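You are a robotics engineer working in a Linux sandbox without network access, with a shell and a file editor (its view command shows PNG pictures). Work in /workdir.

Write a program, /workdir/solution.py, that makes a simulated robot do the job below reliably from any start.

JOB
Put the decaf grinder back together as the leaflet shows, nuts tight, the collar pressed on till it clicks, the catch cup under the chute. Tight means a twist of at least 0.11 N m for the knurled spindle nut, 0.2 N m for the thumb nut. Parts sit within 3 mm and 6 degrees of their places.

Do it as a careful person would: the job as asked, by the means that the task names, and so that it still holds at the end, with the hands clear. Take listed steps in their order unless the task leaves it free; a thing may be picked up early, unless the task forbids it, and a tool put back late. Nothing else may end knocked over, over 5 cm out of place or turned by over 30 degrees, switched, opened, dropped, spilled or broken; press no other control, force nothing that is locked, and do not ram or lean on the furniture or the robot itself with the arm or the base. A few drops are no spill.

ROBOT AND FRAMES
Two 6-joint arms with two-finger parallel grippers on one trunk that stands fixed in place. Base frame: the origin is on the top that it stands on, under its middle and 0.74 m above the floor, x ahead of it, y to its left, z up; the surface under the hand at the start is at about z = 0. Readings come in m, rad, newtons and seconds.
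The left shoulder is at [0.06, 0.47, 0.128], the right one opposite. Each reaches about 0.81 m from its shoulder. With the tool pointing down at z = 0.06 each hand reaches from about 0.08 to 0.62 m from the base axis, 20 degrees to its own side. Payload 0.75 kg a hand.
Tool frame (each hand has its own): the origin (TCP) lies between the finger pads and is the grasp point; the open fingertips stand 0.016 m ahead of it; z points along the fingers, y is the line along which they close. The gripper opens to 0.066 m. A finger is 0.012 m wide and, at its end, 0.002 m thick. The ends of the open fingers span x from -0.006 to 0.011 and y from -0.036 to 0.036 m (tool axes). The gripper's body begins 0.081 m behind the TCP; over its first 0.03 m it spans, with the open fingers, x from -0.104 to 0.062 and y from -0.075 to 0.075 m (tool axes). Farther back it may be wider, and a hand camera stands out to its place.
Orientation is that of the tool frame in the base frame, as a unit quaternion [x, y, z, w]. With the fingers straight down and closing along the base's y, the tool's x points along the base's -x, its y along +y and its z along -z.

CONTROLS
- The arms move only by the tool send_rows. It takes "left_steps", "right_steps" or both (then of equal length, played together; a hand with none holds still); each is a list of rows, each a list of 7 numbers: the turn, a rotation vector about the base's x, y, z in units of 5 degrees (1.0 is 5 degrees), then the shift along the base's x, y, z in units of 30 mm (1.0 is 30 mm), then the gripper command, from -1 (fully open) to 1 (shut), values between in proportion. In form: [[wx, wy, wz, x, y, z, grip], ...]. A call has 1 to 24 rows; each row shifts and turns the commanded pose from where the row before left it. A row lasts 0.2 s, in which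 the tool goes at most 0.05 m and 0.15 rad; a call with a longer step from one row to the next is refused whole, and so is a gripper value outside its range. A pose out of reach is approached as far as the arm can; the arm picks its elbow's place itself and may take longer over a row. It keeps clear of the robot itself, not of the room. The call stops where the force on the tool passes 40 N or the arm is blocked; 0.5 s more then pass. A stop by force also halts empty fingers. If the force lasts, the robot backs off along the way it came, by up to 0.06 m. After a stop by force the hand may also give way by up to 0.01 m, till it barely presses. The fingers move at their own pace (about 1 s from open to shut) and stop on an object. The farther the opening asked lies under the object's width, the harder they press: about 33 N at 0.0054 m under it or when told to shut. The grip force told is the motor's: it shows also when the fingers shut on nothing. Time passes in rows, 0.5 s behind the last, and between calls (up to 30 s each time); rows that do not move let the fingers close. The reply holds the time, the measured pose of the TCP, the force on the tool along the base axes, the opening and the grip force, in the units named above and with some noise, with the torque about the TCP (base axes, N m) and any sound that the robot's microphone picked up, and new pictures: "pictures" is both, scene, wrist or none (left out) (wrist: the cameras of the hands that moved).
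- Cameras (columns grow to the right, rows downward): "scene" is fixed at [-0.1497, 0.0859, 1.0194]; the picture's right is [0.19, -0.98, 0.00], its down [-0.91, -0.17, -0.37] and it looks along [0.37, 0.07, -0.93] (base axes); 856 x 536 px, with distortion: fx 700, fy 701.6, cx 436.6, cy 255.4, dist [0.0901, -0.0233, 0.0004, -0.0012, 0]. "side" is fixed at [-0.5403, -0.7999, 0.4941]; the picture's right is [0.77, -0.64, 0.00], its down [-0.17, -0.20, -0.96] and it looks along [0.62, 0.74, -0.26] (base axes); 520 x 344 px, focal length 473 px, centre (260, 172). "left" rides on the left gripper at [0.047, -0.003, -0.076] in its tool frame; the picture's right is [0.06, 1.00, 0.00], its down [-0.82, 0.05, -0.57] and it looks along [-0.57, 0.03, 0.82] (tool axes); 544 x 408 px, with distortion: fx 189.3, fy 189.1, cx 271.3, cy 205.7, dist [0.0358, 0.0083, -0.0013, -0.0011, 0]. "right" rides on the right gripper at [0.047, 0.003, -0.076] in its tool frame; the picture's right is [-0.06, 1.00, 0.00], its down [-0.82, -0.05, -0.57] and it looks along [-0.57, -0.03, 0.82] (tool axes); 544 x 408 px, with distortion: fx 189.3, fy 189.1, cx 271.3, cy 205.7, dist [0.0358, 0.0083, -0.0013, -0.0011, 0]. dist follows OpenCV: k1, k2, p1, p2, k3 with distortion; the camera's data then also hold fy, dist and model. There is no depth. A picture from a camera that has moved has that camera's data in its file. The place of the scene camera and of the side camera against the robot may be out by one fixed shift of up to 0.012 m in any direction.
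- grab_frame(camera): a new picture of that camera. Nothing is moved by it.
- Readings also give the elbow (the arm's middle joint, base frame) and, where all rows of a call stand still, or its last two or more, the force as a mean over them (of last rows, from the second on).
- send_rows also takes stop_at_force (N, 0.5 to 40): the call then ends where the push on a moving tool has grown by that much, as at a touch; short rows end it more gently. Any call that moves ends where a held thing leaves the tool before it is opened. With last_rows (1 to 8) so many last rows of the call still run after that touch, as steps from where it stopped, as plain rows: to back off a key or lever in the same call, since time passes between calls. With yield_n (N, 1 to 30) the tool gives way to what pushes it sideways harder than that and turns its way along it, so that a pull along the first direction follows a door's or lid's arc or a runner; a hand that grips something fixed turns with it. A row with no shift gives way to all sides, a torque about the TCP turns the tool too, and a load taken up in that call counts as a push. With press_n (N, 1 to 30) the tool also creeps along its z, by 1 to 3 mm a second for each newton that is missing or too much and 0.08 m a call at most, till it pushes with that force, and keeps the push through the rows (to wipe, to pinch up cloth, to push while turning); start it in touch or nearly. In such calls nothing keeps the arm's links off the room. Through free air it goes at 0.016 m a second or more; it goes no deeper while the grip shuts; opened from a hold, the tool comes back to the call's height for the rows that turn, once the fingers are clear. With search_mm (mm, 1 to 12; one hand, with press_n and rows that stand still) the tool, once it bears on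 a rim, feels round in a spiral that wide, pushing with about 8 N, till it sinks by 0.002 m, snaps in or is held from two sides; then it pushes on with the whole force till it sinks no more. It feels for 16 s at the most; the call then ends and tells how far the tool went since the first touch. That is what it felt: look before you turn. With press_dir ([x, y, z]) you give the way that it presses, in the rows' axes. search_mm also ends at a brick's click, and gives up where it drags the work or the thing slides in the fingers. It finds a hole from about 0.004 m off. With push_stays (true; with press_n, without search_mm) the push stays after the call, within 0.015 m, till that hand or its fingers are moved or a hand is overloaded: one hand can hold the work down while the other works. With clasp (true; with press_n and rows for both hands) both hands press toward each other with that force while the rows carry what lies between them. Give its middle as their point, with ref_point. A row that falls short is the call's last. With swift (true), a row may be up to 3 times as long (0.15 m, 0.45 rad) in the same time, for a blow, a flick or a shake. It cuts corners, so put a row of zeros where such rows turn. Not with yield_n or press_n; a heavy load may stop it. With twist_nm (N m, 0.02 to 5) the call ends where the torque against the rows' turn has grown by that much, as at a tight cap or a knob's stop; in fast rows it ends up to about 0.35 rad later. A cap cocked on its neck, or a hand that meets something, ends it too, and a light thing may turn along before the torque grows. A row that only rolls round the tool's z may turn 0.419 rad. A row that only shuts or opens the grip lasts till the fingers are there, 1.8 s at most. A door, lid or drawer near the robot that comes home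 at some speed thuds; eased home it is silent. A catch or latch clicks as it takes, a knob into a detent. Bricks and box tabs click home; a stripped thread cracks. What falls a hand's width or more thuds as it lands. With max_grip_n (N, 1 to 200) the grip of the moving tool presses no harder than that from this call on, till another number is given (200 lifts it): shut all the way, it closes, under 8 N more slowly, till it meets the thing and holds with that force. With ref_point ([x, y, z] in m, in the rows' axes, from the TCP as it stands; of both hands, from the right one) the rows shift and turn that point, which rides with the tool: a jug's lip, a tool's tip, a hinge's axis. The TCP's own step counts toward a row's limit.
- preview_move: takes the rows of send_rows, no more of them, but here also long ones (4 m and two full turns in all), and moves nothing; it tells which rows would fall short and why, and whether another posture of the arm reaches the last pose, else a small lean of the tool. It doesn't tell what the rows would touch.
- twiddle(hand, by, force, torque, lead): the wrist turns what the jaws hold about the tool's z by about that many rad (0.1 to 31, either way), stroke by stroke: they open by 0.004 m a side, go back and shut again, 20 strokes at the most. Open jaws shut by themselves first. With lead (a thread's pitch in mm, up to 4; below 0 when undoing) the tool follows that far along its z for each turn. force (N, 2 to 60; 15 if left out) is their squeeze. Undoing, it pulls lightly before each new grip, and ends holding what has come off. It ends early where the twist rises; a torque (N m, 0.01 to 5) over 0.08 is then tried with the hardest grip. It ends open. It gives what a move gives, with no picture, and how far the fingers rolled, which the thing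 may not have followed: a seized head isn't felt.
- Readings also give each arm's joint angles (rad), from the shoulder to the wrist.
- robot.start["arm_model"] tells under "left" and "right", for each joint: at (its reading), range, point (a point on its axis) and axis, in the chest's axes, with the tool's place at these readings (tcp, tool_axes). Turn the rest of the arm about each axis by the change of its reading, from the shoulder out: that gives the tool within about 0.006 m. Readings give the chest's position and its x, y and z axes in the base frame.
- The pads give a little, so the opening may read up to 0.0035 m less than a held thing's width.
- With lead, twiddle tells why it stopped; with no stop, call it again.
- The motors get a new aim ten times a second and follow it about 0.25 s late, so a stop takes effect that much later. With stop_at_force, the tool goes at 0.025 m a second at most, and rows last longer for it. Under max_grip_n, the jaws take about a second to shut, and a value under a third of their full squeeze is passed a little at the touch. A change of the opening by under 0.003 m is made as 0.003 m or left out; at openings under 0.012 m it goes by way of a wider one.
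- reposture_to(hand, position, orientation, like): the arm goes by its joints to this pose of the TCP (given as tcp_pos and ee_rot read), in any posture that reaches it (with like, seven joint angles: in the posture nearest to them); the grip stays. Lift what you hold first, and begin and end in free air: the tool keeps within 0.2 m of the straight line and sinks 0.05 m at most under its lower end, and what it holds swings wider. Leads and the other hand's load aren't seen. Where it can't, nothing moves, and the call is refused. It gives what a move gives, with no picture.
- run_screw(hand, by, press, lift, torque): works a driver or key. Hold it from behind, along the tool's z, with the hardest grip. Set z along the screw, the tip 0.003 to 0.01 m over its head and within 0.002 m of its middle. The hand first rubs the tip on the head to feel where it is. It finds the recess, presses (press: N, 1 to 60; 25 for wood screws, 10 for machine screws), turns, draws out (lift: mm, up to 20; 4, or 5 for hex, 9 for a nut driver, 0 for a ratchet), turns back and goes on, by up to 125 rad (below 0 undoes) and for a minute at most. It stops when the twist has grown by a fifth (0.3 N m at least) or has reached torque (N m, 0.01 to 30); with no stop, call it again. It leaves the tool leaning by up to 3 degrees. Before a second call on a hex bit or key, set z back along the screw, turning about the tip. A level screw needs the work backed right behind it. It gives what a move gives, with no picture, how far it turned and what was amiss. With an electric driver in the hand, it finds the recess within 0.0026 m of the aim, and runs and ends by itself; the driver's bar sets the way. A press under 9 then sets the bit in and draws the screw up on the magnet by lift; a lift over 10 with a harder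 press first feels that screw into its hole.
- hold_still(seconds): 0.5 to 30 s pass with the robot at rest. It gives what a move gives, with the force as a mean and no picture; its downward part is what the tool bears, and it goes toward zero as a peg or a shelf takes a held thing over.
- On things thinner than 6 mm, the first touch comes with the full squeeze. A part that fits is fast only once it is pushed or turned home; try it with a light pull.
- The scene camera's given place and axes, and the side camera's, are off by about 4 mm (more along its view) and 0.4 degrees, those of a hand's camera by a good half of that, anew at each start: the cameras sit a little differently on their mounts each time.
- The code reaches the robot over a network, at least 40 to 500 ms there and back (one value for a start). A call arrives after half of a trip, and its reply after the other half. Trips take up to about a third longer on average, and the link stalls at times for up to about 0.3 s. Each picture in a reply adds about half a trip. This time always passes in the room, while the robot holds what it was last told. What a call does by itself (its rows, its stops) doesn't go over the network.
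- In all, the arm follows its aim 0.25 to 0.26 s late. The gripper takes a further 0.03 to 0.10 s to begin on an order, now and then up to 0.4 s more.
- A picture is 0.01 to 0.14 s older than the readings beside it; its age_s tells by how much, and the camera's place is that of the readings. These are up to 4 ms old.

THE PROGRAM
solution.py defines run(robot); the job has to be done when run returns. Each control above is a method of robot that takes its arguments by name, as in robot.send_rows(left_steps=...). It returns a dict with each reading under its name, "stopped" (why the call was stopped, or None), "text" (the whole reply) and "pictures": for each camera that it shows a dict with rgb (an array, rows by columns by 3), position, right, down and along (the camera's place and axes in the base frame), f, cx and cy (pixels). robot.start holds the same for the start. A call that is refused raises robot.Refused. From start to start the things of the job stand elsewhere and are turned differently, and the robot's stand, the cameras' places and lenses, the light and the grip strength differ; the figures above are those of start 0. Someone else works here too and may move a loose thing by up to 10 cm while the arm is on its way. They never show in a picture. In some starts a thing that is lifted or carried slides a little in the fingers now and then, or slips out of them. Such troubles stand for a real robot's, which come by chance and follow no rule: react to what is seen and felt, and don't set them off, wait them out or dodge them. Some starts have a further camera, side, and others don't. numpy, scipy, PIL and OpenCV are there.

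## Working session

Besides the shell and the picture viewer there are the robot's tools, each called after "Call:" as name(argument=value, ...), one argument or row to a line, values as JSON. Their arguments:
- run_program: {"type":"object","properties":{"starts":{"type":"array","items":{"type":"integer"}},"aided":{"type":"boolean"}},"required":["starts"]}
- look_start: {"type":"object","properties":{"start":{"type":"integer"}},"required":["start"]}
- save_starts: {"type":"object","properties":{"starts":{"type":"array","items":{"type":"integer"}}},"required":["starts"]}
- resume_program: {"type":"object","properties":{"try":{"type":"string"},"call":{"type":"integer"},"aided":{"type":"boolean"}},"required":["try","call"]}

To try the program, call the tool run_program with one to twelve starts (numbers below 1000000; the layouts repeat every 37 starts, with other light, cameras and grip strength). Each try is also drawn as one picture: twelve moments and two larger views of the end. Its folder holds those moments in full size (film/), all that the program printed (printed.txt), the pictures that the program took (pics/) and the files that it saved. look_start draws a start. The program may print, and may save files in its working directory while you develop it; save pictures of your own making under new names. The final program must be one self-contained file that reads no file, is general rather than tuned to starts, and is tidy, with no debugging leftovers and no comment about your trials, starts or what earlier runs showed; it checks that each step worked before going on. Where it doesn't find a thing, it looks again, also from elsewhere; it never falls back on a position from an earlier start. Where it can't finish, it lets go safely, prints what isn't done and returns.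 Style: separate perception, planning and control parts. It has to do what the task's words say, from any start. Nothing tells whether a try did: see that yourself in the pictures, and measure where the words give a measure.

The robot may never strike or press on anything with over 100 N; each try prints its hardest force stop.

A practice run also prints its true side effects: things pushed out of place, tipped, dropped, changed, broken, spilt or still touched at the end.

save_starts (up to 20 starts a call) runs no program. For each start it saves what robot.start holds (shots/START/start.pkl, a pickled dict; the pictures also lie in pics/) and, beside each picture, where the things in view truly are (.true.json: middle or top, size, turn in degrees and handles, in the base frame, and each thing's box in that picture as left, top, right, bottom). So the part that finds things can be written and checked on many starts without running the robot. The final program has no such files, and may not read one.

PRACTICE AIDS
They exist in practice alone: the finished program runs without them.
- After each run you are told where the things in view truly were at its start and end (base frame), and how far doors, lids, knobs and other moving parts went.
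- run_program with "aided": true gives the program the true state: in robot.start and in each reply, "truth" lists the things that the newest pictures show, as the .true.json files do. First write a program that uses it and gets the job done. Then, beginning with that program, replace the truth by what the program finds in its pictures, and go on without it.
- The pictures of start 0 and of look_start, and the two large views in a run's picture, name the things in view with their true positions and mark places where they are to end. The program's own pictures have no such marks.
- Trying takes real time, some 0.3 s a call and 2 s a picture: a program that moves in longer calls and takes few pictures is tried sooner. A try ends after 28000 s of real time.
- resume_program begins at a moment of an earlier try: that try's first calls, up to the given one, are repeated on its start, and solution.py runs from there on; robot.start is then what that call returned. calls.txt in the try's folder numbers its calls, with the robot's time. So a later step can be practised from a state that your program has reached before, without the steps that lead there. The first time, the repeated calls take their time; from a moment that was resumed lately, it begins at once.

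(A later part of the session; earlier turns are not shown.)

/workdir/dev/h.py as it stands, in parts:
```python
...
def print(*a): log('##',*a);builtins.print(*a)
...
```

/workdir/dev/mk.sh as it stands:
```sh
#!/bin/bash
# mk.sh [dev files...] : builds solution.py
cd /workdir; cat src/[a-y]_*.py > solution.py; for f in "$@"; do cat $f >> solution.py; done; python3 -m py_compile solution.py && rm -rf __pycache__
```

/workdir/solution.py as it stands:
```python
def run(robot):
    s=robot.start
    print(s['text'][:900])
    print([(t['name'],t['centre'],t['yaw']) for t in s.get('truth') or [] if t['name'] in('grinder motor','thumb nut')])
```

Call:
resume_program(
  try="056_start333044",
  call=402,
  aided=true,
)

```text
start 333044: the program ran to its end; ended at 582 s after 0 calls; force stops 0; side effects: gr thumb0 is still touched; picture: runs/059_start333044/film.png
truly, at the start (base frame, m): grinder motor middle [0.414, 0.125, 0.078], turned 89.0 degrees; brass bearing middle [0.414, 0.447, 0.004], turned -179.0 degrees; sweeper middle [0.264, 0.463, 0.005], turned -148.0 degrees; cone burr middle [0.371, 0.333, 0.01], turned 141.0 degrees; red bush middle [0.058, 0.192, 0.005], turned 15.0 degrees; burr housing middle [0.149, 0.095, 0.017], turned -21.0 degrees; ring burr middle [0.532, -0.049, 0.014], turned -58.0 degrees; bean hopper middle [0.351, -0.266, 0.038], turned 80.0 degrees; knobbed lid middle [0.502, -0.143, 0.014], turned 3.0 degrees; catch cup middle [0.4, -0.152, 0.029], turned -64.0 degrees; knurled spindle nut middle [0.229, 0.559, 0.006], turned 93.0 degrees; thumb nut middle [0.2, 0.01, 0.007], turned 84.0 degrees; thumb nut middle [0.218, -0.085, 0.007], turned -90.0 degrees; grind collar middle [0.302, -0.112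, 0.015], turned 1.0 degrees; grinder leaflet middle [0.63, 0.261, 0.133], turned -90.0 degrees; tap handle middle [0.335, -0.48, 0.07], turned 90.0 degrees
truly, at the end (base frame, m): grinder motor middle [0.413, 0.125, 0.078], turned 89.0 degrees; brass bearing middle [0.383, 0.125, 0.104], turned 135.0 degrees; sweeper middle [0.382, 0.125, 0.112], turned 134.0 degrees; cone burr middle [0.382, 0.126, 0.127], turned 125.0 degrees; red bush middle [0.382, 0.125, 0.141], turned 60.0 degrees; burr housing middle [0.383, 0.125, 0.117], turned 88.0 degrees; ring burr middle [0.532, -0.049, 0.014], turned -58.0 degrees; bean hopper middle [0.351, -0.266, 0.038], turned 80.0 degrees; knobbed lid middle [0.502, -0.143, 0.014], turned 3.0 degrees; catch cup middle [0.4, -0.152, 0.029], turned -64.0 degrees; knurled spindle nut middle [0.382, 0.125, 0.153], turned 163.0 degrees; thumb nut middle [0.381, 0.059, 0.122], turned -44.0 degrees; thumb nut middle [0.218, -0.085, 0.007], turned -90.0 degrees; grind collar middle [0.302, -0.112, 0.015], turned 1.0 degrees; tap handle middle [0.275, -0.48, 0.07], turned 90.0 degrees; tap handle middle [0.335, -0.48, 0.07], turned 90.0 degrees
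t: 581.9
left_tcp_pos: [0.3796, 0.0556, 0.1265]
left_ee_rot: [0.794, -0.608, 0.005, -0.007]
left_wrist_force: [-2.9, 3.2, 5.9]
left_mean force: [-2.79, 2.43, 3.77]
left_wrist_torque: [-0.03, 0.07, 0.0]
left_opening: 0.0238
left_grip_force: 31.9
left_joint angles: [0.92, 0.616, 0.0, 0.995, -0.016, 1.524, 2.754]
left_elbow: [0.1952, 0.2929, 0.338]
right_tcp_pos: [0.2071, -0.3417, 0.274]
right_ee_rot: [-0.372, 0.928, -0.026, -0.001]
right_wrist_force: [0.2, -0.1, 0.6]
right_mean force: [-0.13, 0.12, -0.36]
right_wrist_torque: [-0.01, -0.02, -0.02]
right_opening: 0.0659
right_grip_force: 0.1
right_joint angles: [0.766, -0.515, 0.0, 1.901, -0.049, 1.777, -0.009]
right_elbow: [-0.0091, -0.5361, 0.418]
left joints allow a turn about the tool's z of: [5.76, -0.175]
chest position: [-0.0001, 0.0001, 0.1281]
chest axes: [[1.0, 0.0, 0.0001], [0.0, 1.0, 0.0], [-0.0001, 0.0, 1.0]]
[('grinder motor', [0.413, 0.125, 0.078], 89.0), ('thumb nut', [0.381, 0.059, 0.122], -44.0), ('thumb nut', [0.218, -0.085, 0.007], -90.0)]
```

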